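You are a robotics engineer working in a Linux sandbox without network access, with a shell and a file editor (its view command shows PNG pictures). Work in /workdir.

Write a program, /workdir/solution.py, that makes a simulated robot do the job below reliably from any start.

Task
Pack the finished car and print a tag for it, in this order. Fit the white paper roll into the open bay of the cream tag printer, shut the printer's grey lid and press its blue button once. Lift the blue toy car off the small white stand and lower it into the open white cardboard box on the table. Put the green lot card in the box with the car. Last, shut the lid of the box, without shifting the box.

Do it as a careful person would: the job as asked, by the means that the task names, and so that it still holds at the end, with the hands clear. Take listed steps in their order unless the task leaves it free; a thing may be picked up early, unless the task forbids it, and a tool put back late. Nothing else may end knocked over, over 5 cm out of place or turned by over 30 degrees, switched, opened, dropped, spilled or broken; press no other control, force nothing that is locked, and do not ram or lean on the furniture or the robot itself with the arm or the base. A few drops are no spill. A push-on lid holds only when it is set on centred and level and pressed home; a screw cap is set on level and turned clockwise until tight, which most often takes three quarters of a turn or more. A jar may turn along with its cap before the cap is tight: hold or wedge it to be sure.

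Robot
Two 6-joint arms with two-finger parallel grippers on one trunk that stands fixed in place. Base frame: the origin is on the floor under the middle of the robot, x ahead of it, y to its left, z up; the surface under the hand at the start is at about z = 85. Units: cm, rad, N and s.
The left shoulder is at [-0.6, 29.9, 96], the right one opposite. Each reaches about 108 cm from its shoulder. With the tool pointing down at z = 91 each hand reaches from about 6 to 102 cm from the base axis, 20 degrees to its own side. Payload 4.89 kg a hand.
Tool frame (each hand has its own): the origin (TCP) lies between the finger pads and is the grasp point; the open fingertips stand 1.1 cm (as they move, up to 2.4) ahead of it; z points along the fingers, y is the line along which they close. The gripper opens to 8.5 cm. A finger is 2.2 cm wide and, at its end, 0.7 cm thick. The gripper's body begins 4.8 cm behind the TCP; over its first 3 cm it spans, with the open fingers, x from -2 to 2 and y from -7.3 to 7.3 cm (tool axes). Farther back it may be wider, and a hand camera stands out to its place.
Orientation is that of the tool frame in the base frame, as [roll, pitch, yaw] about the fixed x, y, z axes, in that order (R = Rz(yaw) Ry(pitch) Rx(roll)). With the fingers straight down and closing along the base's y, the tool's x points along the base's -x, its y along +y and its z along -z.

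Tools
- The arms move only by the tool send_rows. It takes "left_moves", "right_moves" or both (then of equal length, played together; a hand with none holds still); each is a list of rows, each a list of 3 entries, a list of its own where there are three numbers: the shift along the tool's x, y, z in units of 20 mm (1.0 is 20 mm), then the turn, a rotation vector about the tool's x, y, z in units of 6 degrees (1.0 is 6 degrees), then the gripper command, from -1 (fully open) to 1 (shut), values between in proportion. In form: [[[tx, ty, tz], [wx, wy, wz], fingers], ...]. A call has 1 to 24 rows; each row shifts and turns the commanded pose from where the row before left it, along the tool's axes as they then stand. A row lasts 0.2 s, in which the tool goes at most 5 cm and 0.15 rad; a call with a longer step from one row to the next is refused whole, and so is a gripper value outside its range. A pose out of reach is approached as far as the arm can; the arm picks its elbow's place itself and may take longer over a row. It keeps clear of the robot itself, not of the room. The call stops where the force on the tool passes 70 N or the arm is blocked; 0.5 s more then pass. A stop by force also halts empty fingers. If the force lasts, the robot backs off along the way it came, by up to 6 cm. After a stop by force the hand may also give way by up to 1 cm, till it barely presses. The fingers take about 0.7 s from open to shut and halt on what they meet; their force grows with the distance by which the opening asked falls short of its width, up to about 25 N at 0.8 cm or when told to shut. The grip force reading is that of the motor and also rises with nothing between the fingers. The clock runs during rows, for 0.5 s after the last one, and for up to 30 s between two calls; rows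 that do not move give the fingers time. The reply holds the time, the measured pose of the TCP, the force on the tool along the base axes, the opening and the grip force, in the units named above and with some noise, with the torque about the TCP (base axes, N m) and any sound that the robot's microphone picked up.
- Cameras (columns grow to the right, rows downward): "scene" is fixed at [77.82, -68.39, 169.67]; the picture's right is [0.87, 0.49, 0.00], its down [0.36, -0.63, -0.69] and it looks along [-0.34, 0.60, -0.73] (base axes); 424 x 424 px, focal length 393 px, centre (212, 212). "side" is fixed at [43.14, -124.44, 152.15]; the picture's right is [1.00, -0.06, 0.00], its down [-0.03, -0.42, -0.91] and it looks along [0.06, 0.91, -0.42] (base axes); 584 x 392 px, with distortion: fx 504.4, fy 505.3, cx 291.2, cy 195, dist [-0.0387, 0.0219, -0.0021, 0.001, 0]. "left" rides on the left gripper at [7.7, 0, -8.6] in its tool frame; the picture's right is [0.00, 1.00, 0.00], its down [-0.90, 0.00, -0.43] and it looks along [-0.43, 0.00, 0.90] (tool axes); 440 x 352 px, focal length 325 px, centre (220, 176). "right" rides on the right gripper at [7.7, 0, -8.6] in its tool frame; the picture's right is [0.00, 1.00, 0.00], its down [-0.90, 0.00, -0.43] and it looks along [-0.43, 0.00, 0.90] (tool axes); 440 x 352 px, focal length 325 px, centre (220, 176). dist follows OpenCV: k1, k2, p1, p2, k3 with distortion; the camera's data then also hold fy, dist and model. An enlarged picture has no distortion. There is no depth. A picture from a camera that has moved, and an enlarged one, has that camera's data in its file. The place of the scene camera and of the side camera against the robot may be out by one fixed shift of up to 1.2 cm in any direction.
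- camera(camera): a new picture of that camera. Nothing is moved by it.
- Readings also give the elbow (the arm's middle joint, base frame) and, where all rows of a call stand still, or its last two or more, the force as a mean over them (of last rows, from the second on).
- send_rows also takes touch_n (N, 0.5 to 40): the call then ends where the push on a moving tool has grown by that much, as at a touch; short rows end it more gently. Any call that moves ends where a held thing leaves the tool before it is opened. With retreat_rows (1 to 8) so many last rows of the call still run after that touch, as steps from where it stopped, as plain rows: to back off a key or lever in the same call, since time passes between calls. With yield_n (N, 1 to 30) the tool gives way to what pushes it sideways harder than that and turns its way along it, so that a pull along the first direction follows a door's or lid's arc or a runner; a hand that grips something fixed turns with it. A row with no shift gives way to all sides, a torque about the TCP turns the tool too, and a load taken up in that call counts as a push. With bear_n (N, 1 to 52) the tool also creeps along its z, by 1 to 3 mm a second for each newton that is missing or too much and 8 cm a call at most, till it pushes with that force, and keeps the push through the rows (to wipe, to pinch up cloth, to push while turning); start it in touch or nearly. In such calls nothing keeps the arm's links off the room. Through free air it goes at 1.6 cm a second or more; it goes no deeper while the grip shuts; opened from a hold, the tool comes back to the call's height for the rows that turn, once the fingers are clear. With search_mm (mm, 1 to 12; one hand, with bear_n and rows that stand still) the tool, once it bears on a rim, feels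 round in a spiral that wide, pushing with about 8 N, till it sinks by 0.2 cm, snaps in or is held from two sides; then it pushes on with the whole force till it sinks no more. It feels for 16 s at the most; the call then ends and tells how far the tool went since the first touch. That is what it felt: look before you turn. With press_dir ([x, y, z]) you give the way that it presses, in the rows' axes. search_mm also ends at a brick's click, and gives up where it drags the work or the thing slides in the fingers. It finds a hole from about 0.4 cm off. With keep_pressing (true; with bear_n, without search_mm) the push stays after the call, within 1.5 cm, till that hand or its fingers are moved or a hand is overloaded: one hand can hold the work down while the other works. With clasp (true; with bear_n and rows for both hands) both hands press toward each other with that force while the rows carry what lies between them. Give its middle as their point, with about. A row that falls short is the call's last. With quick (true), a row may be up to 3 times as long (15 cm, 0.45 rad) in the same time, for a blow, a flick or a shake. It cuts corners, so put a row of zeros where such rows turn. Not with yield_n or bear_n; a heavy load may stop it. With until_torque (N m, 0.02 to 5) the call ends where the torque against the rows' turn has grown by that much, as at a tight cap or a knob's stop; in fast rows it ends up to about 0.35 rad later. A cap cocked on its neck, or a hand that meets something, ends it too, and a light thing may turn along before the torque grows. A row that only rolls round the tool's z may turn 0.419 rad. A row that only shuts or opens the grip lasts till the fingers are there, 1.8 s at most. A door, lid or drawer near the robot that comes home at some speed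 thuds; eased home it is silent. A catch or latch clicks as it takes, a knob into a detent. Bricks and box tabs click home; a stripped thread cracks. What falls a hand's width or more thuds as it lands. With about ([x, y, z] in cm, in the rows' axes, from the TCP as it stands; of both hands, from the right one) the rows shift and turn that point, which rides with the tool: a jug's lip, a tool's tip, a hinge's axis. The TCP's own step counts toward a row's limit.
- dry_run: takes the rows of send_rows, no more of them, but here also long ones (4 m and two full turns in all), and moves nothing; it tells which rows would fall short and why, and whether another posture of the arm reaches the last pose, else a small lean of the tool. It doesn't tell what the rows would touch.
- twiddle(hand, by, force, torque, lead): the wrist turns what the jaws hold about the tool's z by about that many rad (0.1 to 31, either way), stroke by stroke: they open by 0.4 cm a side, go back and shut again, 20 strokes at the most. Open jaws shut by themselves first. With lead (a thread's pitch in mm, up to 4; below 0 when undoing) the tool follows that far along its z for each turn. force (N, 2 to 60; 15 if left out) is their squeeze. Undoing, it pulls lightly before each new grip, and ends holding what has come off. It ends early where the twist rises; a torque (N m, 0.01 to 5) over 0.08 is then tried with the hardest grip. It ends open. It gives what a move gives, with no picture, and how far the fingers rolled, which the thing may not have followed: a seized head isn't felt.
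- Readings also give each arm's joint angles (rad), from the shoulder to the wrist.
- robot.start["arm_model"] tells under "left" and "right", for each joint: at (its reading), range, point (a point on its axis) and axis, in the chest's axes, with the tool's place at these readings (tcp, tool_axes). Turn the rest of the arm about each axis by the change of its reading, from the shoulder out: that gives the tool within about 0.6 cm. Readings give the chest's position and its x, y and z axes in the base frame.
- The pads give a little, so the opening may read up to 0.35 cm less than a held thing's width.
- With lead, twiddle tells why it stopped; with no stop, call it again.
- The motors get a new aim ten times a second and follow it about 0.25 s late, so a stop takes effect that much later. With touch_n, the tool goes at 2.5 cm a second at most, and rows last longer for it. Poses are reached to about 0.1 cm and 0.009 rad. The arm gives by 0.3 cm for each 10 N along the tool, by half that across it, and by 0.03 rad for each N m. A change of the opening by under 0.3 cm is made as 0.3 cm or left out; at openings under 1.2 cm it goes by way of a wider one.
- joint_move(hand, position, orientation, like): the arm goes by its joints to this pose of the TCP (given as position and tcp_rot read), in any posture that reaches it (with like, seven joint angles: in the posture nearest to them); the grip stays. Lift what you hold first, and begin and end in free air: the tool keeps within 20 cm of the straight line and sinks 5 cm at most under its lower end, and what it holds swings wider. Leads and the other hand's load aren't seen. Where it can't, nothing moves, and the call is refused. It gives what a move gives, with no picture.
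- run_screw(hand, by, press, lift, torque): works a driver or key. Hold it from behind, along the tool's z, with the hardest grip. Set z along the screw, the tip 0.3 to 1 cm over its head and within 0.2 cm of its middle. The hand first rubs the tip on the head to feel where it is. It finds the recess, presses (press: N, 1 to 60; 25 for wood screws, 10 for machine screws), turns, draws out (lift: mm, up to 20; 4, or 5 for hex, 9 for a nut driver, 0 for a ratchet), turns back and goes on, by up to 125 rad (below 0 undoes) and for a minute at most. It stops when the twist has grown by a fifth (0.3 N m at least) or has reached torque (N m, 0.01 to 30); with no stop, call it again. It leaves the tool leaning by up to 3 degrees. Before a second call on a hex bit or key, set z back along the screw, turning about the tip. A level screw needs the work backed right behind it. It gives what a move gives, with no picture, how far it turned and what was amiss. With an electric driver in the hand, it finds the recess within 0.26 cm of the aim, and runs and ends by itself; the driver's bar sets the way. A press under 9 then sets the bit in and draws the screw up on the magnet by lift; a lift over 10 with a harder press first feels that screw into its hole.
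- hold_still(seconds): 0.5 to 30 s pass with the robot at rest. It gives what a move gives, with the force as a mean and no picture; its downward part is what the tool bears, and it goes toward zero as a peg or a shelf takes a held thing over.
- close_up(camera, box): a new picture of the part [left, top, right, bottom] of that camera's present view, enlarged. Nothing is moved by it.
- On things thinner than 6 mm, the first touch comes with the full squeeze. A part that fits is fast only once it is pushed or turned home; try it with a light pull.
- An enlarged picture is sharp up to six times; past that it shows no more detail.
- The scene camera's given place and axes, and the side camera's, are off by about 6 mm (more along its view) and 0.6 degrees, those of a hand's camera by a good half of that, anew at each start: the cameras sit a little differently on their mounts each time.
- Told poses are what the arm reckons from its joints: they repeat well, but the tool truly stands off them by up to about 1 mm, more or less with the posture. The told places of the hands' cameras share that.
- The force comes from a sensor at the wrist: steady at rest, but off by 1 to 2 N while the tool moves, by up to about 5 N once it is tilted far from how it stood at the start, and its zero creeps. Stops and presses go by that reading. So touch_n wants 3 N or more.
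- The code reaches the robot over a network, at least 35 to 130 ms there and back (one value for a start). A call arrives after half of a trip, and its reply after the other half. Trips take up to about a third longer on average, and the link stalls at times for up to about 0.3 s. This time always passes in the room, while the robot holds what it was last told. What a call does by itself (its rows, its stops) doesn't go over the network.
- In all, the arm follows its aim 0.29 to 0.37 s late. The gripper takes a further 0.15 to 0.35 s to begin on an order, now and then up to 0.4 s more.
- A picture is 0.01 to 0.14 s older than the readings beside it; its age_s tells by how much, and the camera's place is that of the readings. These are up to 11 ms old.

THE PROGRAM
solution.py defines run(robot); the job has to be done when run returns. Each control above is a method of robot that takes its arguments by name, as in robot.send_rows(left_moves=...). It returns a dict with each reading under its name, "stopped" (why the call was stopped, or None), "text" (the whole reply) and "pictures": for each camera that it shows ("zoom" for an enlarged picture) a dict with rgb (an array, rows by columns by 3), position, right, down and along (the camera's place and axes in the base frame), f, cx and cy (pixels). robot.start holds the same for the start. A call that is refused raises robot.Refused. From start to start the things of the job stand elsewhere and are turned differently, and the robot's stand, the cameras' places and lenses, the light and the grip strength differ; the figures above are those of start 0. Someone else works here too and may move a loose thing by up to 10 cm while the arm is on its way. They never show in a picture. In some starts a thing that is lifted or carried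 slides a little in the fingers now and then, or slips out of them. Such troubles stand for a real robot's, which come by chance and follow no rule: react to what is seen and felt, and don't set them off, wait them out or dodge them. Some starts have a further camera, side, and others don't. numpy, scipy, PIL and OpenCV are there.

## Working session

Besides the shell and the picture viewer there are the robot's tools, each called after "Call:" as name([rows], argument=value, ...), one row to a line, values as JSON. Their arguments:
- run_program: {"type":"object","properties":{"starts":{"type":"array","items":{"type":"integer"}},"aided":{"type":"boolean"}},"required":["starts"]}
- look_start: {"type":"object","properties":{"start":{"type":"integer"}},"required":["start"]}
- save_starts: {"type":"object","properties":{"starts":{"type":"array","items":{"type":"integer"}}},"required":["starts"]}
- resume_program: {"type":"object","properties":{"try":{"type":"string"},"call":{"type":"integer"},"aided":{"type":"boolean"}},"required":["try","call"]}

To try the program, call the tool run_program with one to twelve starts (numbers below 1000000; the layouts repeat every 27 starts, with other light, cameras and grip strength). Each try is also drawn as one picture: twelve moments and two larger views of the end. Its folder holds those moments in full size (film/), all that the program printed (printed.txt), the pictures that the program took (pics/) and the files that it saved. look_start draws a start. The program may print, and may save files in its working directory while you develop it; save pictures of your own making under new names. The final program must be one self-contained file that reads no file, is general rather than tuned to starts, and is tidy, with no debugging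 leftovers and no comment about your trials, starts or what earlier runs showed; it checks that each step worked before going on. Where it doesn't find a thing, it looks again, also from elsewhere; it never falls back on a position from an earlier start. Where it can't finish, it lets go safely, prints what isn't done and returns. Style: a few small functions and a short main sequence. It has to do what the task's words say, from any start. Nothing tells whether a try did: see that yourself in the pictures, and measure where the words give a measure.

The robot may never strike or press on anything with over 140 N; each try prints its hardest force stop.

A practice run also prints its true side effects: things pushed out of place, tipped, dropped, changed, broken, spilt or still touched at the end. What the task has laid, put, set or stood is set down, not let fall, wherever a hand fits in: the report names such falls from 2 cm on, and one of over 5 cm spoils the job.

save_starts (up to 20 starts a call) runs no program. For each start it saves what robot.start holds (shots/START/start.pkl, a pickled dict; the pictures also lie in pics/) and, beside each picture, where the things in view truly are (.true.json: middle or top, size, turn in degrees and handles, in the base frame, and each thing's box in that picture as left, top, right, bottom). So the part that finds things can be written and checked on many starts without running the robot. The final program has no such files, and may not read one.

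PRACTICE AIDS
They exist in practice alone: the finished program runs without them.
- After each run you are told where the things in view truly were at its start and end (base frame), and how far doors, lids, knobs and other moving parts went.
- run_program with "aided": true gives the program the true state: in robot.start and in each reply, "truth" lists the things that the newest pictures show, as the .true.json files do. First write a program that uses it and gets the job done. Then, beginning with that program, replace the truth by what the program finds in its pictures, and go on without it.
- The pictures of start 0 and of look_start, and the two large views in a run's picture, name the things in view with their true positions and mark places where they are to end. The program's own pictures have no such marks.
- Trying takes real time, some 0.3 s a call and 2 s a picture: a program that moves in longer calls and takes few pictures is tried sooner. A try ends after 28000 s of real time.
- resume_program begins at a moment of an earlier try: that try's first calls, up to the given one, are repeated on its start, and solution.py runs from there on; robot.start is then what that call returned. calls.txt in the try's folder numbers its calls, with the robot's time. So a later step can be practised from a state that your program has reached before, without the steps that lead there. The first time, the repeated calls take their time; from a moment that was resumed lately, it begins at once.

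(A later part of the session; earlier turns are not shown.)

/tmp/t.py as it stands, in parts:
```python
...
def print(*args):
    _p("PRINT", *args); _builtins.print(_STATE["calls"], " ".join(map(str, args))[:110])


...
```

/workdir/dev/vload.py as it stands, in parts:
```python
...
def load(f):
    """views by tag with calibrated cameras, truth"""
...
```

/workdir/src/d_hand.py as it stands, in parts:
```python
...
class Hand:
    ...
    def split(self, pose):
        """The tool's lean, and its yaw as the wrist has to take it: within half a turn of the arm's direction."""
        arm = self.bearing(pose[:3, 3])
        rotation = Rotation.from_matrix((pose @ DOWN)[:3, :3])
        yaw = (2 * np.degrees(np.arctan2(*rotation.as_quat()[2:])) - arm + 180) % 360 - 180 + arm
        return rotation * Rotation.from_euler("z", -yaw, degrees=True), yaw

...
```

View /workdir/view/m1.png

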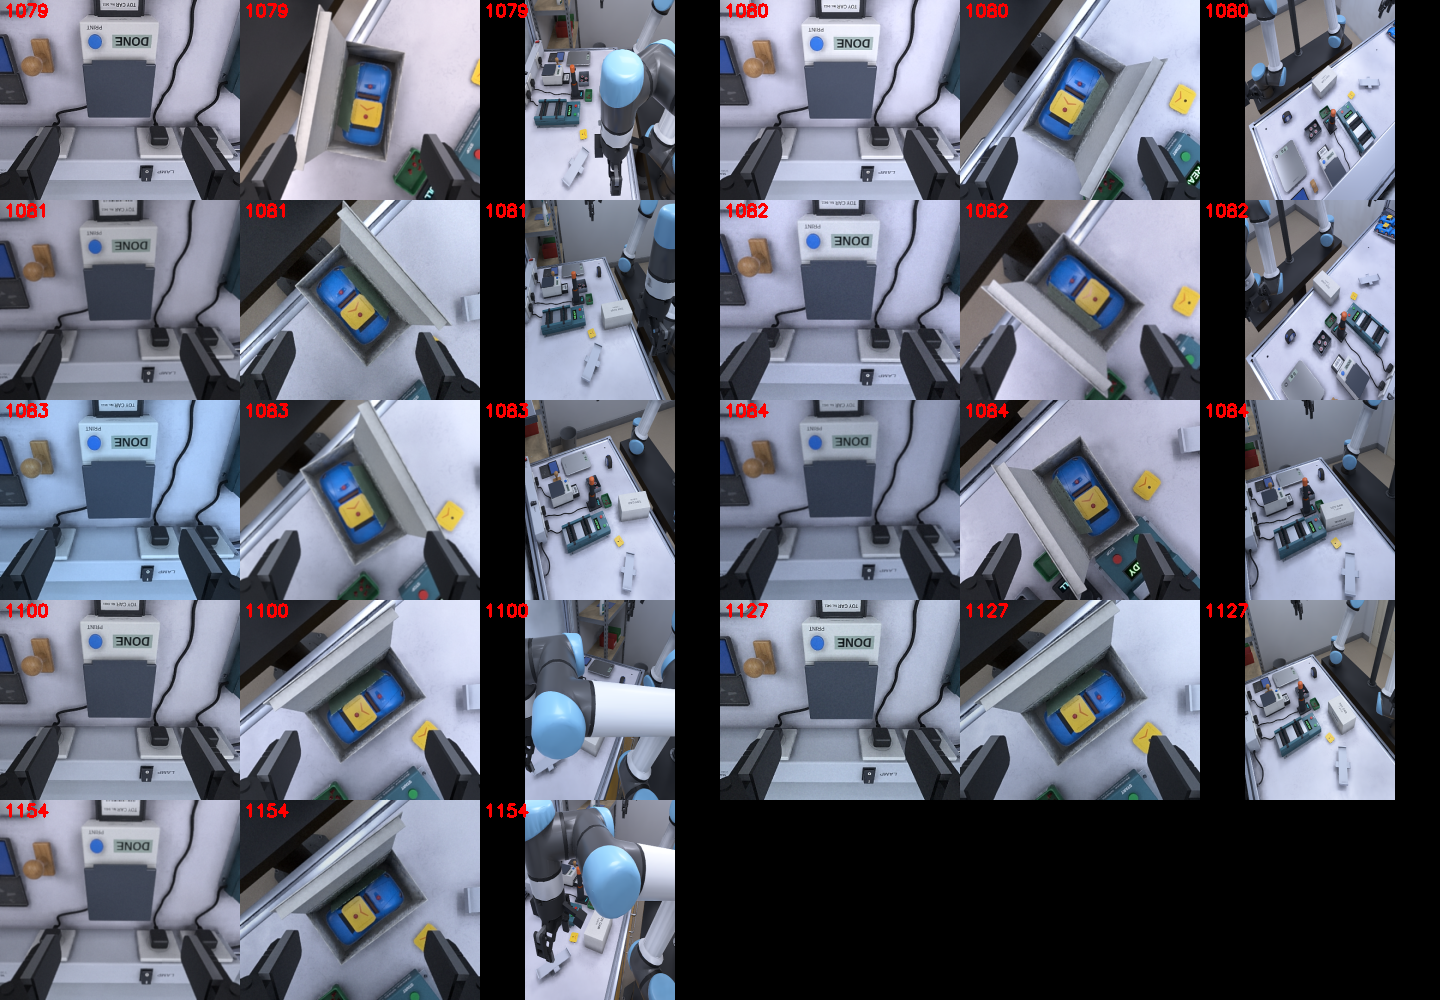

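```bash
cd /workdir && ls runs/078_start1154 && cat runs/078_start1154/printed.txt && ls dev && sed -n 1,80p dev/knuckle2.py
```

```text
calls.txt
film
film.png
pics
printed.txt
solution.py
All done.
__pycache__
base.py
boxmove.py
build.sh
edgeik.py
edgeik2.py
ends.py
exp_card.py
exp_carry.py
exp_carry2.py
exp_drag.py
exp_drop.py
exp_edge.py
exp_flat.py
exp_flat2.py
exp_flat3.py
exp_flat4.py
exp_inject.py
exp_roll.py
exp_turn.py
hoik.py
ik.py
inj.sh
knuckle.py
knuckle2.py
layouts.py
lg.sh
margins.py
mkbox.py
mont.py
pics.py
plate.py
pp.py
reseat_eval.py
rl.py
seq.py
shutchk.py
slides.py
sub.py
summ.py
t1.py
t2.py
t3.py
t4.py
t5.py
t6.py
t7.py
t8.py
t9.py
t_bright.py
t_card2.py
t_card23.py
t_clip.py
t_cover.py
t_drag.py
t_drag2.py
t_edge.py
t_false.py
t_far.py
t_green.py
t_ho.py
t_lying.py
t_mount.py
t_mount2.py
t_mount3.py
t_mount4.py
t_moved.py
t_reseat.py
t_reseat2.py
t_reseat3.py
t_wb.py
t_wb2.py
t_wb3.py
t_wrist.py
tail.py
viz.py
vload.py
import sys; sys.path.insert(0,'/workdir/dev')
from knuckle import *
import knuckle, itertools
_profile=knuckle.profile
def prof(o): return _profile(o)+[(np.array([o/2+0.75,0.6]),np.array([o/2+0.75,2.8]),0.55)]
knuckle.profile=prof
CL={}
def segc(a,b,opening,angle,dz=0,n=12):
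    if opening not in CL: CL[opening]=knuckle.cloud(opening)
    top,tip=lid(angle); P0,Rr=CL[opening]; best=np.full(4,9.)
    ta,tb=[np.array(s[:2])+rot(s[2])@[0,0.5+dz] for s in (a,b)]
    for t in np.linspace(0,1,n):
        th=a[2]+(b[2]-a[2])*t; T=ta+(tb-ta)*t; P=T+P0@rot(th).T
        best=np.minimum(best,[(seg(P,top,tip)-Rr).min()-0.08,(seg(P,(0,0),top)-Rr).min()-0.1,(seg(P,(-11.05,-0.2),(-11.05,-8))-Rr).min()-0.1,(seg(P,(-9.15,-2.15),(-3.4,-2.15))-Rr).min()])
    return best
def show(st,opening):
    for a,b in zip(st,st[1:]):
        print(f"  {a}->{b}: flap/lid/front/roof", *[np.round(segc(a,b,opening,ang,dz,30),2) for ang,dz in ((100,0),(97.7,0),(97.7,0.6))])
if __name__=="__main__":
    print("in"); show([(-8,20.5,10),(-7.1,8,10),(-6.9,6.5,10),(-6.9,1.5,10),(-6.3,-0.5,3),(-6.3,-2.0,3)],5.65)
    print("out old"); show([(-6.3,-2.0,3),(-6.6,1.5,3),(-8.4,2.5,10),(-8,20.5,10)],6.4)
    res=[]
    for z1,l1,y2,z2,l2 in itertools.product((-0.8,-0.4,0,0.5),(2,3,4),(-6.3,-6.5,-6.7,-6.9,-7.2),(1.0,1.5,2,2.5),(6,8,10,12)):
        st=[(-6.3,-2.0,3),(-6.3,z1,l1),(y2,z2,l2),(-8,4,12)]
        c=np.min([segc(a,b,6.4,97.7,0,7) for a,b in zip(st,st[1:])],0)
        res.append((round(float(min(c[0]-0.6,c[2])),2),round(float(c[0]),2),np.round(c,2).tolist(),st[1:3]))
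    for r in sorted(res,reverse=True)[:8]: print(r)
```

```bash
cd /workdir && ls shots | wc -l && ls shots/0 shots/0/pics && python3 - <<'E'
import json,glob
f=sorted(glob.glob('shots/20/pics/*.true.json'))
print(f)
d=json.load(open(f[0]))
print(json.dumps(d)[:3000])
E
```

```text
40
shots/0:
pics
start.pkl

shots/0/pics:
000_left.json
000_left.png
000_left.true.json
000_right.json
000_right.png
000_right.true.json
000_scene.json
000_scene.png
000_scene.true.json
000_side.json
000_side.png
000_side.true.json
['shots/20/pics/000_left.true.json', 'shots/20/pics/000_right.true.json', 'shots/20/pics/000_scene.true.json', 'shots/20/pics/000_side.true.json']
{"time_s": 0.0, "things": [{"name": "tag roll", "centre": [47.7, -19.6, 88.0], "size": [5.8, 5.8, 6.0], "yaw": 33.0, "tilt": 0, "foot_top_z": [85.0, 91.0]}, {"name": "printer lid", "centre": [89.1, -20.5, 98.4], "handles": [[88.4, -20.5, 103.5]], "moves": "turns", "axis": [0.0, 1.0, 0.0], "pivot": [89.8, -20.5, 93.8], "now": 80.0, "shut_open": [0.0, 105.0]}, {"name": "print button", "centre": [77.5, -23.9, 93.5], "handles": [[77.5, -23.9, 93.9]], "moves": "slides", "axis": [0.0, 0.0, -1.0], "now": -0.0, "shut_open": [0.0, 0.3]}, {"name": "toy car", "centre": [58.7, 39.2, 91.5], "size": [8.4, 16.4, 5.4], "yaw": -35.0, "tilt": 0, "foot_top_z": [88.7, 94.2], "box": [282, 96, 416, 211]}, {"name": "toy box", "centre": [41.3, 14.9, 89.3], "size": [19.5, 11.2, 8.6], "yaw": 87.0, "tilt": 0, "foot_top_z": [85.0, 93.6], "box": [29, 0, 237, 64]}, {"name": "lot card", "centre": [39.0, -32.0, 91.7], "size": [12.7, 7.6, 0.0], "yaw": -90.0, "tilt": 7, "foot_top_z": [90.8, 92.6]}, {"name": "box lid", "centre": [34.9, 15.2, 99.8], "handles": [[34.1, 15.3, 104.7]], "moves": "turns", "axis": [-0.06, -1.0, 0.0], "pivot": [35.7, 15.2, 93.7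], "now": 98.6, "shut_open": [0.0, 150.0]}, {"name": "bonnet screw", "centre": [56.8, 36.5, 92.3], "size": [0.9, 0.9, 1.0], "yaw": -35.0, "tilt": 0, "foot_top_z": [91.8, 92.8], "box": [330, 144, 338, 151]}, {"name": "car roof", "centre": [59.7, 40.6, 94.1], "size": [5.7, 4.5, 0.7], "yaw": -35.0, "tilt": 0, "foot_top_z": [93.8, 94.5], "box": [341, 149, 400, 201]}, {"name": "roof screw", "centre": [60.1, 41.2, 94.2], "size": [0.9, 0.9, 1.0], "yaw": -35.0, "tilt": 0, "foot_top_z": [93.7, 94.7], "box": [371, 176, 379, 184]}, {"name": "front left wheel", "centre": [58.9, 33.1, 89.7], "moves": "turns", "axis": [0.82, -0.57, 0.0], "pivot": [58.9, 33.1, 89.7], "now": 0.0, "shut_open": [0.0, 360.0]}, {"name": "cordless screwdriver", "centre": [63.5, -6.5, 97.5], "size": [3.4, 3.4, 17.7], "yaw": -90.0, "tilt": 0, "foot_top_z": [88.6, 106.3]}, {"name": "front right wheel", "centre": [52.9, 37.3, 89.7], "moves": "turns", "axis": [0.82, -0.57, 0.0], "pivot": [52.9, 37.3, 89.7], "now": 0.0, "shut_open": [0.0, 360.0], "box": [329, 96, 352, 114]}, {"name": "tape measure", "centre": [39.0, -32.0, 88.3], "size": [7.2, 3.2, 6.7], "yaw": -90.0, "tilt": 1, "foot_top_z": [85.0, 91.7]}, {"name": "car roof", "centre": [56.0, 21.5, 85.3], "size": [5.7, 4.5, 0.7], "yaw": -80.0, "tilt": 0, "foot_top_z": [85.0, 85.7], "box": [184, 103, 229, 142]}, {"name": "start button", "centre": [61.9, 11.5, 88.7], "handles": [[61.9, 11.5, 89.1]], "moves": "slides", "axis": [0.0, 0.0, -1.0], "now": -0.0, "shut_open": [0.0, 0.3], "box": [125, 166, 140, 180]}]}
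```

```bash
cd /workdir && cat dev/knuckle.py && python3 - <<'E'
import json,glob,re
out=[]
for d in glob.glob('shots/*'):
    s=int(d.split('/')[1])
    a=None;p=None
    for f in glob.glob(d+'/pics/*.true.json'):
        for t in json.load(open(f))['things']:
            if t['name']=='box lid': a=t['now']
            if t['name']=='printer lid': p=t['now']
    out.append((s%27,s,a,p))
for o in sorted(out): print(o,end=' ')
E
```

```text
import numpy as np, cv2
def rot(a): a=np.radians(a); return np.array([[np.cos(a),-np.sin(a)],[np.sin(a),np.cos(a)]])
def profile(opening):
    """capsules (a,b,r) in tool (side, back) for one side; parallel linkage of the 2F-85"""
    qs=np.linspace(0,0.8,81)
    def pts(q):
        R=rot(np.degrees(q))
        d0=np.array([3.06,5.49]); k=d0+R@[3.15,-0.376]; s=np.array([1.32,6.09])+R@[3.7,4.4]; f=s+[1.8,-0.65]
        return d0,k,f,s
    gap=np.array([2*(pts(q)[3][0]-pts(0.8)[3][0]) for q in qs])
    d0,k,f,s=pts(np.interp(opening,gap[::-1],qs[::-1]))
    B=lambda p: np.array([p[0],14.55-p[1]])
    tip=np.array([opening/2+0.35,-(2.4-0.018*opening**2)+0.35])
    return [(B(d0),B(k),0.65),(B(k),B(f),0.62),(B(f),B(s)+[0.3,-0.5],0.55),(tip,tip+[0,4],0.35),(np.array([3.0,7.5]),np.array([3.0,15]),0.8)]
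def cloud(opening):
    P,Rr=[],[]
    for a,b,r in profile(opening):
        for t in np.linspace(0,1,25):
            for s in (1,-1): P.append((a+(b-a)*t)*[s,1]); Rr.append(r)
    return np.array(P),np.array(Rr)
def seg(P,a,b):
    a,b=np.array(a,float),np.array(b,float); t=np.clip((P-a)@(b-a)/((b-a)@(b-a)),0,1); return np.linalg.norm(P-a-t[:,None]*(b-a),axis=1)
def lid(angle):
    u=np.array([-np.cos(np.radians(angle)),np.sin(np.radians(angle))]); v=np.array([-u[1],u[0]])
    return 11.1*u, 11.4*u+1.9*v
def run(stations,reach,opening,angle):
    top,tip=lid(angle); P0,Rr=cloud(opening); out=[]
    for a,b in zip(stations,stations[1:]):
        best=[9,9,9,9,9]
        ta,tb=[np.array(s[:2])+rot(s[2])@[0,reach] for s in (a,b)]
        for t in np.linspace(0,1,30):
            th=a[2]+(b[2]-a[2])*t; T=ta+(tb-ta)*t; P=T+P0@rot(th).T
            low=T-rot(th)@[0,reach]; card=low+np.outer(np.linspace(0,7.6,30),rot(th)@[0,1])
            c=[(seg(P,top,tip)-Rr).min()-0.08,(seg(P,(0,0),top)-Rr).min()-0.1,(seg(P,(-9.1,-2.15),(-3.35,-2.15))-Rr).min(),
               min(seg(card,(-9.1,-2.15),(-3.35,-2.15)).min(),seg(card,(-2.2,-5),(-2.2,-8)).min()),seg(card,(-0.3,0),(-0.3,-8.5)).min()]
            best=np.minimum(best,c)
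        out.append(f"   {a}->{b}: flap {best[0]:.2f} lid {best[1]:.2f}"+(f" finger-roof {best[2]:.2f} card-car {best[3]:.2f} card-wall {best[4]:.2f}" if reach>1 else ""))
    return "\n".join(out)
if __name__=="__main__":
    for angle in 100,97.7:
        print("== lid",angle)
        for name,reach,w0,w1,i,o in (
            ("card old",8.55,0,1.2,[(-3,2,24),(-0.9,-2.5,24),(-0.7,-4.5,24),(-0.6,-7.1,18)],[(-1.7,-4,24),(-5,2,24)]),
            ("card new",8.55,0,1.2,[(-3,2,24),(-1.4,-2.5,24),(-1.1,-4.5,24),(-0.6,-6.9,22)],[(-2,-4,25),(-5,2,24)]),
            ("car",-0.5,5.65,6.4,[(-7.1,8,10),(-6.9,6.5,10),(-6.9,1.5,10),(-6.3,-0.5,3),(-6.3,-2.2,3)],[(-6.6,1.5,3),(-8.4,2.5,10),(-8,20.5,10)])):
            print(name); print(run(i,reach,w0,angle)); print(run(i[-1:]+o,reach,w1,angle))
(0, 0, 100.0, 80.0) (0, 27, 100.0, 80.0) (1, 1, 100.0, 80.0) (1, 28, 100.0, 80.0) (2, 2, 100.0, 80.0) (2, 29, 100.0, 80.0) (3, 3, 100.0, 80.0) (3, 30, 100.0, 80.0) (4, 4, 100.0, 80.0) (4, 31, 100.0, 80.0) (5, 5, 100.0, 80.0) (5, 32, 100.0, 80.0) (6, 6, 100.0, 80.0) (6, 33, 100.0, 80.0) (7, 7, 100.0, 80.0) (7, 34, 100.0, 80.0) (8, 8, 100.0, 80.0) (8, 35, 100.0, 80.0) (9, 9, 100.0, 80.0) (9, 36, 100.0, 80.0) (10, 10, 100.0, 80.0) (10, 37, 100.0, 80.0) (11, 11, 100.0, 80.0) (11, 38, 100.0, 80.0) (12, 12, 100.0, 80.0) (12, 39, 100.0, 80.0) (13, 13, 100.0, 80.0) (14, 14, 100.0, 80.0) (15, 15, 100.0, 80.0) (16, 16, 100.0, 80.0) (17, 17, 100.0, 80.0) (18, 18, 100.0, 80.0) (19, 19, 100.0, 80.0) (20, 20, 98.6, 80.0) (21, 21, 100.0, 80.0) (22, 22, 100.0, 80.0) (23, 23, 100.0, 80.0) (24, 24, 100.0, 80.0) (25, 25, 100.0, 80.0) (26, 26, 100.0, 80.0) 
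```

Call:
save_starts(starts=[2018,2045,2072,2099,2126,2153,2180,2207,2234,2261,2288,2315,2342,2369,2396,2423])

```text
shots/2018: start.pkl, pics/000_scene.true.json, pics/000_right.true.json, pics/000_left.true.json, pics/000_side.true.json
shots/2045: start.pkl, pics/000_scene.true.json, pics/000_right.true.json, pics/000_left.true.json, pics/000_side.true.json
shots/2072: start.pkl, pics/000_scene.true.json, pics/000_right.true.json, pics/000_left.true.json, pics/000_side.true.json
shots/2099: start.pkl, pics/000_scene.true.json, pics/000_right.true.json, pics/000_left.true.json, pics/000_side.true.json
shots/2126: start.pkl, pics/000_scene.true.json, pics/000_right.true.json, pics/000_left.true.json, pics/000_side.true.json
shots/2153: start.pkl, pics/000_scene.true.json, pics/000_right.true.json, pics/000_left.true.json, pics/000_side.true.json
shots/2180: start.pkl, pics/000_scene.true.json, pics/000_right.true.json, pics/000_left.true.json, pics/000_side.true.json
shots/2207: start.pkl, pics/000_scene.true.json, pics/000_right.true.json, pics/000_left.true.json, pics/000_side.true.json
shots/2234: start.pkl, pics/000_scene.true.json, pics/000_right.true.json, pics/000_left.true.json, pics/000_side.true.json
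shots/2261: start.pkl, pics/000_scene.true.json, pics/000_right.true.json, pics/000_left.true.json, pics/000_side.true.json
shots/2288: start.pkl, pics/000_scene.true.json, pics/000_right.true.json, pics/000_left.true.json, pics/000_side.true.json
shots/2315: start.pkl, pics/000_scene.true.json, pics/000_right.true.json, pics/000_left.true.json, pics/000_side.true.json
shots/2342: start.pkl, pics/000_scene.true.json, pics/000_right.true.json, pics/000_left.true.json, pics/000_side.true.json
shots/2369: start.pkl, pics/000_scene.true.json, pics/000_right.true.json, pics/000_left.true.json, pics/000_side.true.json
shots/2396: start.pkl, pics/000_scene.true.json, pics/000_right.true.json, pics/000_left.true.json, pics/000_side.true.json
shots/2423: start.pkl, pics/000_scene.true.json, pics/000_right.true.json, pics/000_left.true.json, pics/000_side.true.json
```

```bash
cd /workdir && python3 - <<'E'
import json,glob,re,pickle
out=[]
for d in glob.glob('shots/*'):
    s=int(d.split('/')[1])
    if s%27!=20: continue
    a=None;p=None
    for f in glob.glob(d+'/pics/*.true.json'):
        for t in json.load(open(f))['things']:
            if t['name']=='box lid': a=t['now'],t['pivot']
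            if t['name']=='toy box': p=t['centre'],t['yaw']
    st=pickle.load(open(d+'/start.pkl','rb'))
    out.append((s,a,p,st['left_position'],st['right_position'],st['left_contact_force']))
for o in sorted(out): print(o)
E
```

```text
(20, (98.6, [35.7, 15.2, 93.7]), ([41.3, 14.9, 89.3], 87.0), [51.22, 22.82, 119.27], [51.28, -28.23, 119.31], [0.0, 0.0, 0.0])
(2018, (100.0, [35.7, 15.2, 93.7]), ([41.3, 14.9, 89.3], 87.0), [43.25, 19.36, 126.16], [51.25, -28.22, 122.91], [0.0, 0.0, 0.0])
(2045, (96.9, [35.7, 15.2, 93.7]), ([41.3, 14.9, 89.3], 87.0), [37.35, 10.72, 127.47], [51.26, -28.22, 122.95], [0.0, 0.0, 0.0])
(2072, (100.0, [35.7, 15.2, 93.7]), ([41.3, 14.9, 89.3], 87.0), [36.43, 13.37, 127.67], [51.26, -28.19, 122.96], [0.0, 0.0, 0.0])
(2099, (99.1, [35.7, 15.2, 93.7]), ([41.3, 14.9, 89.3], 87.0), [52.59, 19.59, 120.18], [51.26, -28.18, 120.2], [0.0, 0.0, 0.0])
(2126, (100.0, [35.7, 15.2, 93.7]), ([41.3, 14.9, 89.3], 87.0), [43.29, 19.32, 124.11], [51.27, -28.22, 122.95], [0.0, 0.0, 0.0])
(2153, (100.0, [35.7, 15.2, 93.7]), ([41.3, 14.9, 89.3], 87.0), [50.92, 23.43, 118.76], [51.27, -28.18, 118.82], [0.0, 0.0, 0.0])
(2180, (100.0, [35.7, 15.2, 93.7]), ([41.3, 14.9, 89.3], 87.0), [36.95, 11.93, 125.94], [51.28, -28.19, 122.96], [0.0, 0.0, 0.0])
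(2207, (99.3, [35.7, 15.2, 93.7]), ([41.3, 14.9, 89.3], 87.0), [45.79, 12.16, 121.59], [51.27, -28.19, 121.58], [0.0, 0.0, 0.0])
(2234, (99.3, [35.7, 15.2, 93.7]), ([41.3, 14.9, 89.3], 87.0), [53.66, 16.19, 117.85], [51.28, -28.18, 117.81], [0.0, 0.0, 0.0])
(2261, (99.3, [35.7, 15.2, 93.7]), ([41.3, 14.9, 89.3], 87.0), [45.28, 14.16, 123.34], [51.27, -28.09, 122.99], [0.0, 0.0, 0.0])
(2288, (100.0, [35.7, 15.2, 93.7]), ([41.3, 14.9, 89.3], 87.0), [35.74, 15.05, 127.12], [51.25, -28.18, 122.95], [0.0, 0.0, 0.0])
(2315, (99.1, [35.7, 15.2, 93.7]), ([41.3, 14.9, 89.3], 87.0), [44.03, 17.59, 123.89], [51.26, -28.19, 122.97], [0.0, 0.0, 0.0])
(2342, (99.2, [35.7, 15.2, 93.7]), ([41.3, 14.9, 89.3], 87.0), [36.32, 13.68, 127.13], [51.27, -28.2, 122.93], [0.0, 0.0, 0.0])
(2369, (99.0, [35.7, 15.2, 93.7]), ([41.3, 14.9, 89.3], 87.0), [52.47, 19.71, 118.94], [51.28, -28.14, 118.97], [0.0, 0.0, 0.0])
(2396, (98.6, [35.7, 15.2, 93.7]), ([41.3, 14.9, 89.3], 87.0), [51.05, 23.17, 119.7], [51.28, -28.22, 119.74], [0.0, 0.0, 0.0])
(2423, (98.0, [35.7, 15.2, 93.7]), ([41.3, 14.9, 89.3], 87.0), [37.46, 10.17, 128.51], [51.25, -28.21, 122.94], [0.0, 0.0, 0.0])
```

```bash
cd /workdir && for d in runs/0[5-7][0-9]_start*; do s=${d##*start}; if [ $s -ge 999 ]; then t=$(grep -v "^All done" $d/printed.txt | head -5 | cut -c1-110 | tr '\n' '|'); [ -n "$t" ] && echo "$d ($((s%27))) $t"; fi; done | cut -c1-330; ls src; cat dev/build.sh
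```

```text
runs/050_start1004 (5) Trouble: the left hand has no way to get there|Trouble: the left hand didn't get through: out of reach|
runs/050_start1014 (15) Trouble: the left hand didn't get through: out of reach|
runs/050_start1016 (17) Trouble: the roll slipped out of the fingers|Trouble: the roll slipped out of the fingers|
runs/051_start1025 (26) Trouble: the car slipped out of the fingers|Trouble: the car is nowhere in sight|Trouble: the car is nowhere in sight|Trouble: the car is nowhere in sight|
runs/052_start1004 (5) 184 All done.|
runs/052_start1014 (15) 45 Trouble: the left hand didn't get through: out of reach|236 All done.|
runs/053_start1004 (5) t: 59.9|left_position: [50.75, -25.36, 91.03]|left_tcp_rot: [-3.14, 0.002, -2.356]|left_contact_force: [-0.8, -0.5, -2.0]|left_torque: [0.05, -0.11, 0.0]|
runs/054_start1014 (15) t: 83.2|left_position: [54.05, -20.56, 105.45]|left_tcp_rot: [-3.138, -0.782, -1.569]|left_contact_force: [2.1, -0.9, -0.5]|left_torque: [0.01, 0.28, -0.23]|
runs/055_start1014 (15) t: 78.8|left_position: [53.97, -26.36, 99.26]|left_tcp_rot: [3.14, -0.777, -1.569]|left_contact_force: [4.2, -4.1, -11.1]|left_mean force: [4.01, -3.25, -8.36]|
runs/056_start1014 (15) EXC 57 <run_path>.Mishap: the right hand has no way to get there|
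runs/058_start1014 (15) 194 All done.|
runs/058_start1025 (26) 40 Trouble: the roll slipped out of the fingers|142 Trouble: the car slipped out of the fingers|289 All done.|
runs/059_start1028 (2) Trouble: the roll slipped out of the fingers|
runs/060_start1037 (11) Trouble: the roll is no longer in sight|
runs/060_start1041 (15) Trouble: the roll is no longer in sight|Trouble: the roll slipped out of the fingers|
runs/069_start1054 (1) Trouble: the card has moved|
runs/069_start1057 (4) Trouble: the roll is no longer in sight|
runs/069_start1058 (5) Trouble: the left hand has no way to get there|Trouble: the left hand didn't get through: out of reach|Trouble: the roll slipped out of the fingers|Trouble: the car slipped out of the fingers|
runs/070_start1058 (5) 188 All done.|
runs/071_start1058 (5) {'left_position': [50.62, -25.57, 90.95], 'left_tcp_rot': [3.14, 0.005, -2.353], 'left_contact_force': [-0.2, |[('tag roll', [50.6, -25.6, 88.5], 0)]|twist 101.74439239711705 45.18325893706309 -56.561133460053966|[[51.0, -26.0, 103.0], [51.0, -26.0, 115.0], [51.0, -26.0, 115.0], [51.0, -26.0, 115.0], [50.0
runs/072_start1058 (5) left hand would fall short: row 2 (row 2: joint 3 at its end (1 is at the shoulder); short by 0.5 cm and 0.0 r|
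runs/073_start1058 (5) None [40.15, 15.01, 98.79] 1.28 [0.0, 0.1, 0.3] []|[('tag roll', [40.9, 14.8, 88.0], 0)]|
runs/075_start1073 (20) Trouble: the box is no longer in sight|Trouble: the box has moved|Trouble: the box has moved|Trouble: the card is nowhere in sight|Trouble: the box has moved|
runs/076_start1073 (20) t: 350.4|left_position: [59.46, 26.47, 121.34]|left_tcp_rot: [-3.14, 0.424, 0.522]|left_contact_force: [0.6, 0.3, -0.9]|left_torque: [-0.01, 0.12, 0.02]|
runs/077_start1073 (20) start [ 42.14  15.36 103.97] [('toy box', [41.3, 14.9, 89.3], 0, None), ('lot card', [40.1, 15.4, 99.3], 113, |in [40.24 15.5  97.49] [('toy box', [41.3, 14.9, 89.3], 0, None), ('lot card', [38.2, 15.5, 92.8], 113, None),|short 0.0493950221698806|bottom [39.44 15.48 95.22] [('toy box', [41.3, 14.9, 89.3],
runs/078_start1081 (1) Trouble: the roll slipped out of the fingers|
a_geom.py
b_vision.py
c_things.py
d_hand.py
e_bench.py
f_steps.py
#!/bin/bash
# usage: build.sh [final]
cd /workdir
if [ "$1" = final ]; then cat src/*.py > solution.py; else cat src/*.py dev/tail.py > solution.py; fi
python3 -m py_compile solution.py && wc -l solution.py
```

```bash
cd /workdir && cat dev/tail.py | head -120; ls runs/*/log.txt | tail -5; cat dev/base.py | head -60; sed -n 1,40p dev/exp_inject.py
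```

```text
# ---- development logging (not part of the final program) ----
import pickle as _pickle, traceback as _traceback, builtins as _builtins, sys as _sys, time as _time
np.set_printoptions(precision=2, suppress=True, linewidth=170)
_TRUTH, _PICS, _STATE, _HANDS = {}, [], {"calls": 0, "t": 0}, {}
_LOG = open("log.txt", "w")


def _p(*args):
    _builtins.print(f"[{_STATE['calls']}]", *args, file=_LOG, flush=True)


def print(*args):
    _p("PRINT", *args); _builtins.print(_STATE["calls"], " ".join(map(str, args))[:110])


def _true_pose(name):
    T = _TRUTH
    tp = lambda t, z=None, dy=0: shift(*t["centre"][:2], t["centre"][2] if z is None else z) @ turn("z", t.get("yaw", 0) + dy)
    try:
        if name == "roll": return shift(*T["tag roll"]["centre"]) @ shift(z=3)
        if name == "lying": return tp(T["tag roll"])
        if name == "printer": return shift(*T["print button"]["centre"][:2], 93.9)
        if name == "car": return tp(T["toy car"], None, 90) @ shift(1.87, 0, 2.7)
        if name == "card": return tp(T["lot card"])
        if name == "box": return tp(T["toy box"], 93.7) @ shift(0, 5.6, 0)
        if name == "screwdriver": return shift(*T["cordless screwdriver"]["centre"][:2], 105)
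    except KeyError:
        return None


def _name(shape):
    for n, S in ("roll", ROLL), ("lying", LYING_ROLL), ("printer", PRINTER), ("car", CAR), ("card", CARD), ("card", FLAT_CARD), ("card", CARD_REST), ("screwdriver", DRIVER):
        if shape is S: return n
    return "box"


def _log(tag, shape, pose, quality):
    n = _name(shape); P = _true_pose(n)
    if pose is None: return _p(f"{tag} {n}: none")
    e = "" if P is None else f"err {(inv(P) @ pose)[:3, 3]} {(heading(inv(P) @ pose) + shape.period / 2) % max(shape.period, 1e-6) - shape.period / 2:.1f}"
    _p(f"{tag} {n} q {quality:.2f} at {pose[:3, 3]} {heading(pose):.0f} {e}")


_find, _fit, _share, _sight, _reseat, _touch, _see, _attempt, _by_room = find, fit, share, Thing.sight, Hand.reseat, Hand.touch, Hand.see, attempt, by_room
_NAMES = {"roll": "tag roll", "car": "toy car", "card": "lot card"}
_MIDDLE = {"roll": (0, 0, -3), "car": (-1.87, 0, -2.7), "card": (0, 0, 0)}


def find(shape, views, *a, **k):
    r = _find(shape, views, *a, **k)
    if _sys._getframe(1).f_code.co_name != "sight": _log("find", shape, *r)
    else: _STATE["found"] = r[1]
    return r


def fit(*a):
    r = _fit(*a)
    if _sys._getframe(1).f_code.co_name != "find": _STATE["fit"] = r[1]
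    return r


def share(colour, points, views):
    r = _share(colour, points, views)
    if np.ndim(r) == 0: _p("share", colour.__name__, round(float(r), 3))
    return r


def by_room(options, room, enough=2.5):
    r = _by_room(options, room, enough)
    _p("room", len(r), "of", len(options), round(room(r[0]), 2) if r else None)
    return r


def _s(self, *views):
    _STATE["found"] = 0
    try:
        pose = _sight(self, *views)
    except Mishap:
        _p("lost", self.name, _STATE["fit"], _STATE["found"]); raise
    _log(_sys._getframe(1).f_code.co_name + f" (other {_STATE['found']:.2f})", self.shape, pose, _STATE["fit"])
    return pose


def _r(self, outline, views):
    before = self.load.seat
    try:
        _reseat(self, outline, views)
    finally:
        D = self.load.seat @ inv(before); n = self.load.thing.name
        mid = apply(self.pose @ self.load.seat, _MIDDLE[n]); true = _TRUTH.get(_NAMES[n], {})
        _p(f"reseat {n} q {_STATE['fit']:.2f} by {D[:3, 3]} pivot {np.degrees(np.arctan2(D[0, 2], D[0, 0])):.1f} middle err {(mid - true.get('centre', mid)) @ self.pose[:3, :3]} tilt {np.degrees(np.arccos(abs((self.pose @ self.load.seat)[2, 2]))):.0f} true {true.get('tilt')}")


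def _t(self, goal, force):
    r = _touch(self, goal, force); _p("touch short", round(r, 2)); return r


def _v(self, *a, **k):
    v = _see(self, *a, **k)
    _PICS[-1].update(pose=v.pose, hidden=np.packbits(v.hidden), hand_pose=self.pose, seat=self.load and self.load.seat, other=(self.other.pose, self.other.width, self.other.load and self.other.load.seat))
    return v


_lib = look_into_box


def look_into_box(bench, *a):
    v = _lib(bench, *a); _log(f"BOXMEAN{len(a)} lid {bench.lid} true {_TRUTH.get('box lid', {}).get('now')}", bench.box.shape, bench.box.pose, 0); return v


def attempt(robot, bench, act, *a):
    _p("==", act.__name__, "t", _STATE["t"], "cpu", round(_time.process_time(), 1)); _HANDS.update(left=bench.left, right=bench.right)
    return _attempt(robot, bench, act, *a)


Thing.sight, Hand.reseat, Hand.touch, Hand.see = _s, _r, _t, _v


runs/068_start13/log.txt
runs/068_start17/log.txt
runs/068_start4/log.txt
runs/068_start8/log.txt
runs/070_start1058/log.txt
import numpy as np, cv2, pickle
from scipy.spatial.transform import Rotation as Rot
def down(yaw=0.0):
    return Rot.from_euler('z',yaw).as_matrix()@np.diag([-1.,1,-1])
class Bot:
    def __init__(s,robot):
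        s.r=robot; s.last=robot.start; s.g={'left':-1,'right':-1}
        s.truth={}; s.robot_start=robot.start['pictures']
        s.take(robot.start)
    def take(s,rep):
        if 'left_position' in rep: s.last=rep
        for t in rep.get('truth',[]) if isinstance(rep.get('truth',[]),list) else rep['truth']['things']: s.truth[t['name']]=t
        return rep
    def pose(s,h):
        return np.array(s.last[h+'_position'],float),Rot.from_euler('xyz',s.last[h+'_tcp_rot']).as_matrix()
    def rows(s,p0,R0,p,R,g,step=4.0,turn=0.14):
        w=Rot.from_matrix(R0.T@R).as_rotvec()
        n=int(max(1,np.ceil(np.linalg.norm(p-p0)/step),np.ceil(np.linalg.norm(w)/turn)))
        out=[];Rk=R0
        for k in range(n):
            out.append([list(Rk.T@(p-p0)/n/2),list(w/n/np.radians(6)),g])
            Rk=Rk@Rot.from_rotvec(w/n).as_matrix()
        return out
    def move(s,h,p,R=None,g=None,step=4.0,**kw):
        p0,R0=s.pose(h)
        if R is None:R=R0
        if g is not None:s.g[h]=g
        rows=s.rows(p0,R0,np.array(p,float),R,s.g[h],step)
        for i in range(0,len(rows),24):
            rep=s.take(s.r.send_rows(**{h+'_moves':rows[i:i+24]},**kw))
            if rep['stopped']: print('stopped',rep['stopped']);break
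        return rep
    def grip(s,h,g):
        s.g[h]=g
        return s.take(s.r.send_rows(**{h+'_moves':[[[0,0,0],[0,0,0],g]]}))
    def pic(s,c):
        return s.take(s.r.camera(camera=c))['pictures'][c]
def proj(c,P):
    d=np.array(P)-c['position']; z=d@c['along']
    return np.array([c['cx']+c['f']*(d@c['right'])/z,c['cy']+c['f']*(d@c['down'])/z]),z
def zoom(b,cam,P,half):
    c=b.robot_start[cam] if cam in ('scene','side') else b.pic(cam)
    u,z=proj(c,P); r=half*c['f']/z
    H,W=c['rgb'].shape[:2]; a=W/H
    u=np.clip(u,[r*a,r],[W-r*a,H-r])
    return b.take(b.r.close_up(camera=cam,box=[float(u[0]-r*a),float(u[1]-r),float(u[0]+r*a),float(u[1]+r)]))
def show(tag,r,h):
    print(tag,r[h+'_position'],'F',r[h+'_contact_force'],'w',r[h+'_gripper_width'],r[h+'_grip_force'],r['stopped'],[l for l in r['text'].split('\n') if not l.startswith(('left','right','chest','t:'))])
def rx(a): return Rot.from_euler('x',a,degrees=True).as_matrix()
def ry(a): return Rot.from_euler('y',a,degrees=True).as_matrix()
def rz(a): return Rot.from_euler('z',a,degrees=True).as_matrix()
def gw(w): return float(np.clip(1-2*w/8.5,-1,1))

# ---- development only: drop things on purpose ----
import os as _os
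_rng = np.random.default_rng(int.from_bytes(_os.urandom(4), "big"))
_PLAN = __PLAN__
_DONE = {}
_follow = Hand.follow


def _f(self, poses, **options):
    key = self.load and (self.load.thing.name + self.side[0].upper())
    if key in _PLAN:
        start = self.pose
        for k, pose in enumerate(poses):
            _DONE[key] = _DONE.get(key, 0) + apart(start, pose); start = pose
            if _DONE[key] > _PLAN[key]:
                _follow(self, poses[:k + 1], **options)
                del _PLAN[key]
                row = lambda w: [[0, 0, 0], [0, 0, 0], 1 - 2 * w / OPEN]
                self.robot.send_rows(**{self.side + "_moves": [row(self.width + 1.5)] * 5})
                self.note(self.robot.send_rows(**{self.side + "_moves": [row(0)]}))
                self.load = None
                raise Mishap(f"INJECTED drop {key} after {_DONE[key]:.0f} at {self.pose[:3, 3].round()}")
    return _follow(self, poses, **options)


Hand.follow = _f
```

```bash
cd /workdir && cat runs/078_start1154/calls.txt | cut -c1-110 | sed -n 60,130p; ls runs/078_start1154/pics | tail -40 | tr '\n' ' '; cat dev/boxmove.py
```

```text
60 111.2 s send_rows
61 112.7 s send_rows
62 112.8 s camera
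63 114.7 s send_rows
64 116.8 s send_rows
65 121.3 s send_rows
66 126.3 s send_rows
67 128.4 s send_rows
68 129.6 s send_rows
69 131.5 s send_rows
70 134.2 s send_rows
71 134.3 s camera
72 136.2 s send_rows
73 138.7 s send_rows
74 141.2 s send_rows
75 142.7 s send_rows
76 144.6 s send_rows
77 146.8 s send_rows
78 146.9 s camera
79 151.8 s send_rows
80 151.8 s dry_run
81 157.4 s send_rows
82 159.7 s send_rows
83 159.7 s camera
84 160.0 s dry_run
85 165.5 s send_rows
86 170.7 s send_rows
87 170.8 s camera
88 171.0 s dry_run
89 174.3 s send_rows
90 174.4 s camera
91 176.6 s send_rows
92 176.7 s camera
93 180.8 s send_rows
94 182.8 s send_rows
95 184.2 s send_rows
96 187.7 s send_rows
97 187.8 s dry_run
98 193.2 s send_rows
99 196.1 s send_rows
100 196.2 s dry_run
101 201.6 s send_rows
102 203.7 s send_rows
103 203.7 s camera
104 203.9 s camera
105 204.0 s camera
106 204.1 s dry_run
107 205.2 s send_rows
108 205.3 s camera
109 208.4 s send_rows
110 208.4 s camera
111 214.1 s send_rows
112 215.6 s send_rows
113 217.1 s send_rows
114 218.4 s send_rows
115 222.9 s send_rows
116 224.1 s send_rows
117 229.7 s send_rows
118 231.8 s send_rows
119 231.8 s dry_run
120 235.9 s send_rows
121 236.0 s camera
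122 237.7 s send_rows
123 237.8 s dry_run
124 243.3 s send_rows
125 244.5 s send_rows
126 244.6 s camera
127 244.7 s dry_run
128 250.2 s send_rows
129 255.4 s send_rows
130 255.5 s camera
112_left.json 112_left.png 114_left.json 114_left.png 128_right.json 128_right.png 129_left.json 129_left.png 130_right.json 130_right.png 133_right.json 133_right.png 135_right.json 135_right.png 148_left.json 148_left.png 154_left.json 154_left.png 158_left.json 158_left.png 164_right.json 164_right.png 167_right.json 167_right.png 172_right.json 172_right.png 186_left.json 186_left.png 187_right.json 187_right.png 188_left.json 188_left.png 191_left.json 191_left.png 193_left.json 193_left.png 205_left.json 205_left.png 218_left.json 218_left.png import pickle,glob,sys,numpy as np
for d in sorted(glob.glob(f'/workdir/runs/{sys.argv[1]}_*')):
    P=pickle.load(open(d+'/pics.pkl','rb')); L=open(d+'/log.txt').read().split('\n')
    marks=[int(l[1:l.index(']')]) for l in L if '== pack_card' in l or '== shut_box' in l]+[9999]
    b0=[p['truth']['toy box'] for p in P if 'toy box' in p['truth']][0]; a=np.radians(b0['yaw']); R=np.array([[np.cos(a),np.sin(a)],[-np.sin(a),np.cos(a)]])
    out=[]
    for m in marks:
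        t=[p['truth'] for p in P if p['call']<=m][-1]; b=t['toy box']
        out.append(f"{np.round(R@(np.array(b['centre'][:2])-b0['centre'][:2]),1)} {b['yaw']-b0['yaw']:+.0f}")
    c=t['toy car']; k=t['lot card']
    print(d[-11:],' | '.join(out),'car',np.round(R@(np.array(c['centre'][:2])-b['centre'][:2]),1),'card',np.round(R@(np.array(k['centre'][:2])-b['centre'][:2]),1),k.get('foot_top_z'))
```

```bash
cd /workdir && grep -h "BOXMEAN2" runs/0[3-7]*/log.txt | sed -E 's/.*lid ([0-9.]+) true ([0-9.None]+).*/\1 \2/' | awk '$2!="None"{d=$1-$2; printf "%d\n", (d>0?d+0.5:d-0.5)}' | sort -n | uniq -c; sed -n 120,200p dev/tail.py; grep -n "def pack_car" -B2 -A10 src/f_steps.py | head -60
```

```text
      1 -3
      3 -2
    125 -1
    187 0
      3 1

class _Spy:
    def __init__(self, robot):
        self.robot, self.start, self.Refused, self.shown, self.seats = robot, robot.start, robot.Refused, {}, {}
        self.take(robot.start, "start")

    def take(self, reply, what):
        truth = reply.get("truth") or []
        _STATE["t"] = reply.get("t", _STATE["t"])
        held = {_NAMES[h.load.thing.name]: h for h in _HANDS.values() if h.load}
        for t in truth if isinstance(truth, list) else truth["things"]:
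            if t.get("centre", t.get("top"))[1] > 70: continue
            _TRUTH[t["name"]] = t
            if t["name"] in ("car roof", "parts tray") or any(w in t["name"] for w in ("wheel", "screw ", " screw", "cord")) and "driver" not in t["name"]: continue
            if t["name"] in held:
                s = held[t["name"]].side
                if s + "_position" in reply:
                    local = (np.array(t["centre"]) - reply[s + "_position"]) @ Rotation.from_euler("xyz", reply[s + "_tcp_rot"]).as_matrix()
                    old = self.seats.get((t["name"], s))
                    if old is None or abs(local - old).max() > 0.2:
                        self.seats[t["name"], s] = local
                        _p(f"t={reply.get('t')} SEAT {t['name']} {s} {local} z {t['centre'][2]} tilt {t.get('tilt')} w {reply[s + '_gripper_width']}", "" if old is None else "SLID")
                continue
            for s in ("left", "right"): self.seats.pop((t["name"], s), None)
            key = [*t.get("centre", t.get("top")), t.get("tilt", 0) / 10, t.get("now", 0) / 6 if "lid" in t["name"] else 0]
            old = self.shown.setdefault(t["name"], key)
            if max(abs(a - b) for a, b in zip(key, old)) > (0.05 if t["name"] == "toy box" else 0.25):
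                self.shown[t["name"]] = key
                _p(f"t={reply.get('t')} TRUTH {t['name']} {key[:3]} by {np.linalg.norm(np.subtract(key[:3], old[:3])):.1f} yaw {t.get('yaw')} tilt {t.get('tilt')} now {t.get('now')}")
        text = reply.get("text", "")
        heard = [l for l in text.split("\n") if l.startswith("heard")]
        if reply.get("stopped") or heard:
            _p(f"t={reply.get('t')} {what} stopped={(reply.get('stopped') or '').replace('the force on the tool changed by as much as was asked', 'TOUCH').split('; the commanded')[0][:170]} {heard} w={reply.get('left_gripper_width')},{reply.get('right_gripper_width')}")
        if what == "dry_run" and "every row is in reach" not in text: _p("DRY", text.replace("\n", " | ")[:300])
        if what == "send_rows" and "short" in text: _p("SHORT", [l for l in text.split("\n") if "short" in l])
        for name, pic in (reply.get("pictures") or {}).items():
            _PICS.append(dict(call=_STATE["calls"], hand=name, pic=pic, truth=dict(_TRUTH)))
        return reply

    def __getattr__(self, name):
        def call(**args):
            _STATE["calls"] += 1
            return self.take(getattr(self.robot, name)(**args), name)
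        return call


_run = run


def run(robot):
    try:
        _run(_Spy(robot))
    except Exception:
        _p(_traceback.format_exc()[-900:]); _builtins.print('EXC', _STATE['calls'], _traceback.format_exc().strip().split('\n')[-1][:160])
    _p("end t", _STATE["t"])
    _pickle.dump(_PICS, open("pics.pkl", "wb"))


def _resumed(robot):
    pics = {s: robot.camera(camera=s)["pictures"][s] for s in ("left", "right")}
    robot.start = dict(robot.start, pictures=pics)
    return Bench(robot)
215-
216-
217:def pack_car(bench):
218-    hand = bench.left
219-    bench.locate(bench.car)
220-    look_into_box(bench, -90, 90)
221-    pick_from_above(bench, hand, bench.car, [shift(-0.6, 0, 0.5) @ turn("z", yaw) @ DOWN for yaw in (0, 180)], 5.65)
222-    hand.move(raised(hand.pose, 116), pace=2.5)
223-    lower_into_box(bench, hand, CAR_PASSAGE)
224-
225-
226-def car_is_in(bench):
227-    view, box = look_into_box(bench, 0), bench.box.pose
--
323-
324-
325:def pack_card(bench):
326-    """Stands the card in the gap between the car and the wall that bears the hinge."""
327-    left, right = bench.hands
328-    look_into_box(bench, 90, -90)
329-    left.park()
330-    if not bench.holds(bench.card):
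331-        pick_card(bench)
332-    if right.load and not any(map(right.reaches, box_routes(bench, right, CARD_PASSAGE))):
333-        hand_over_card(bench)
334-    lower_into_box(bench, left if left.load else right, CARD_PASSAGE)
335-
```

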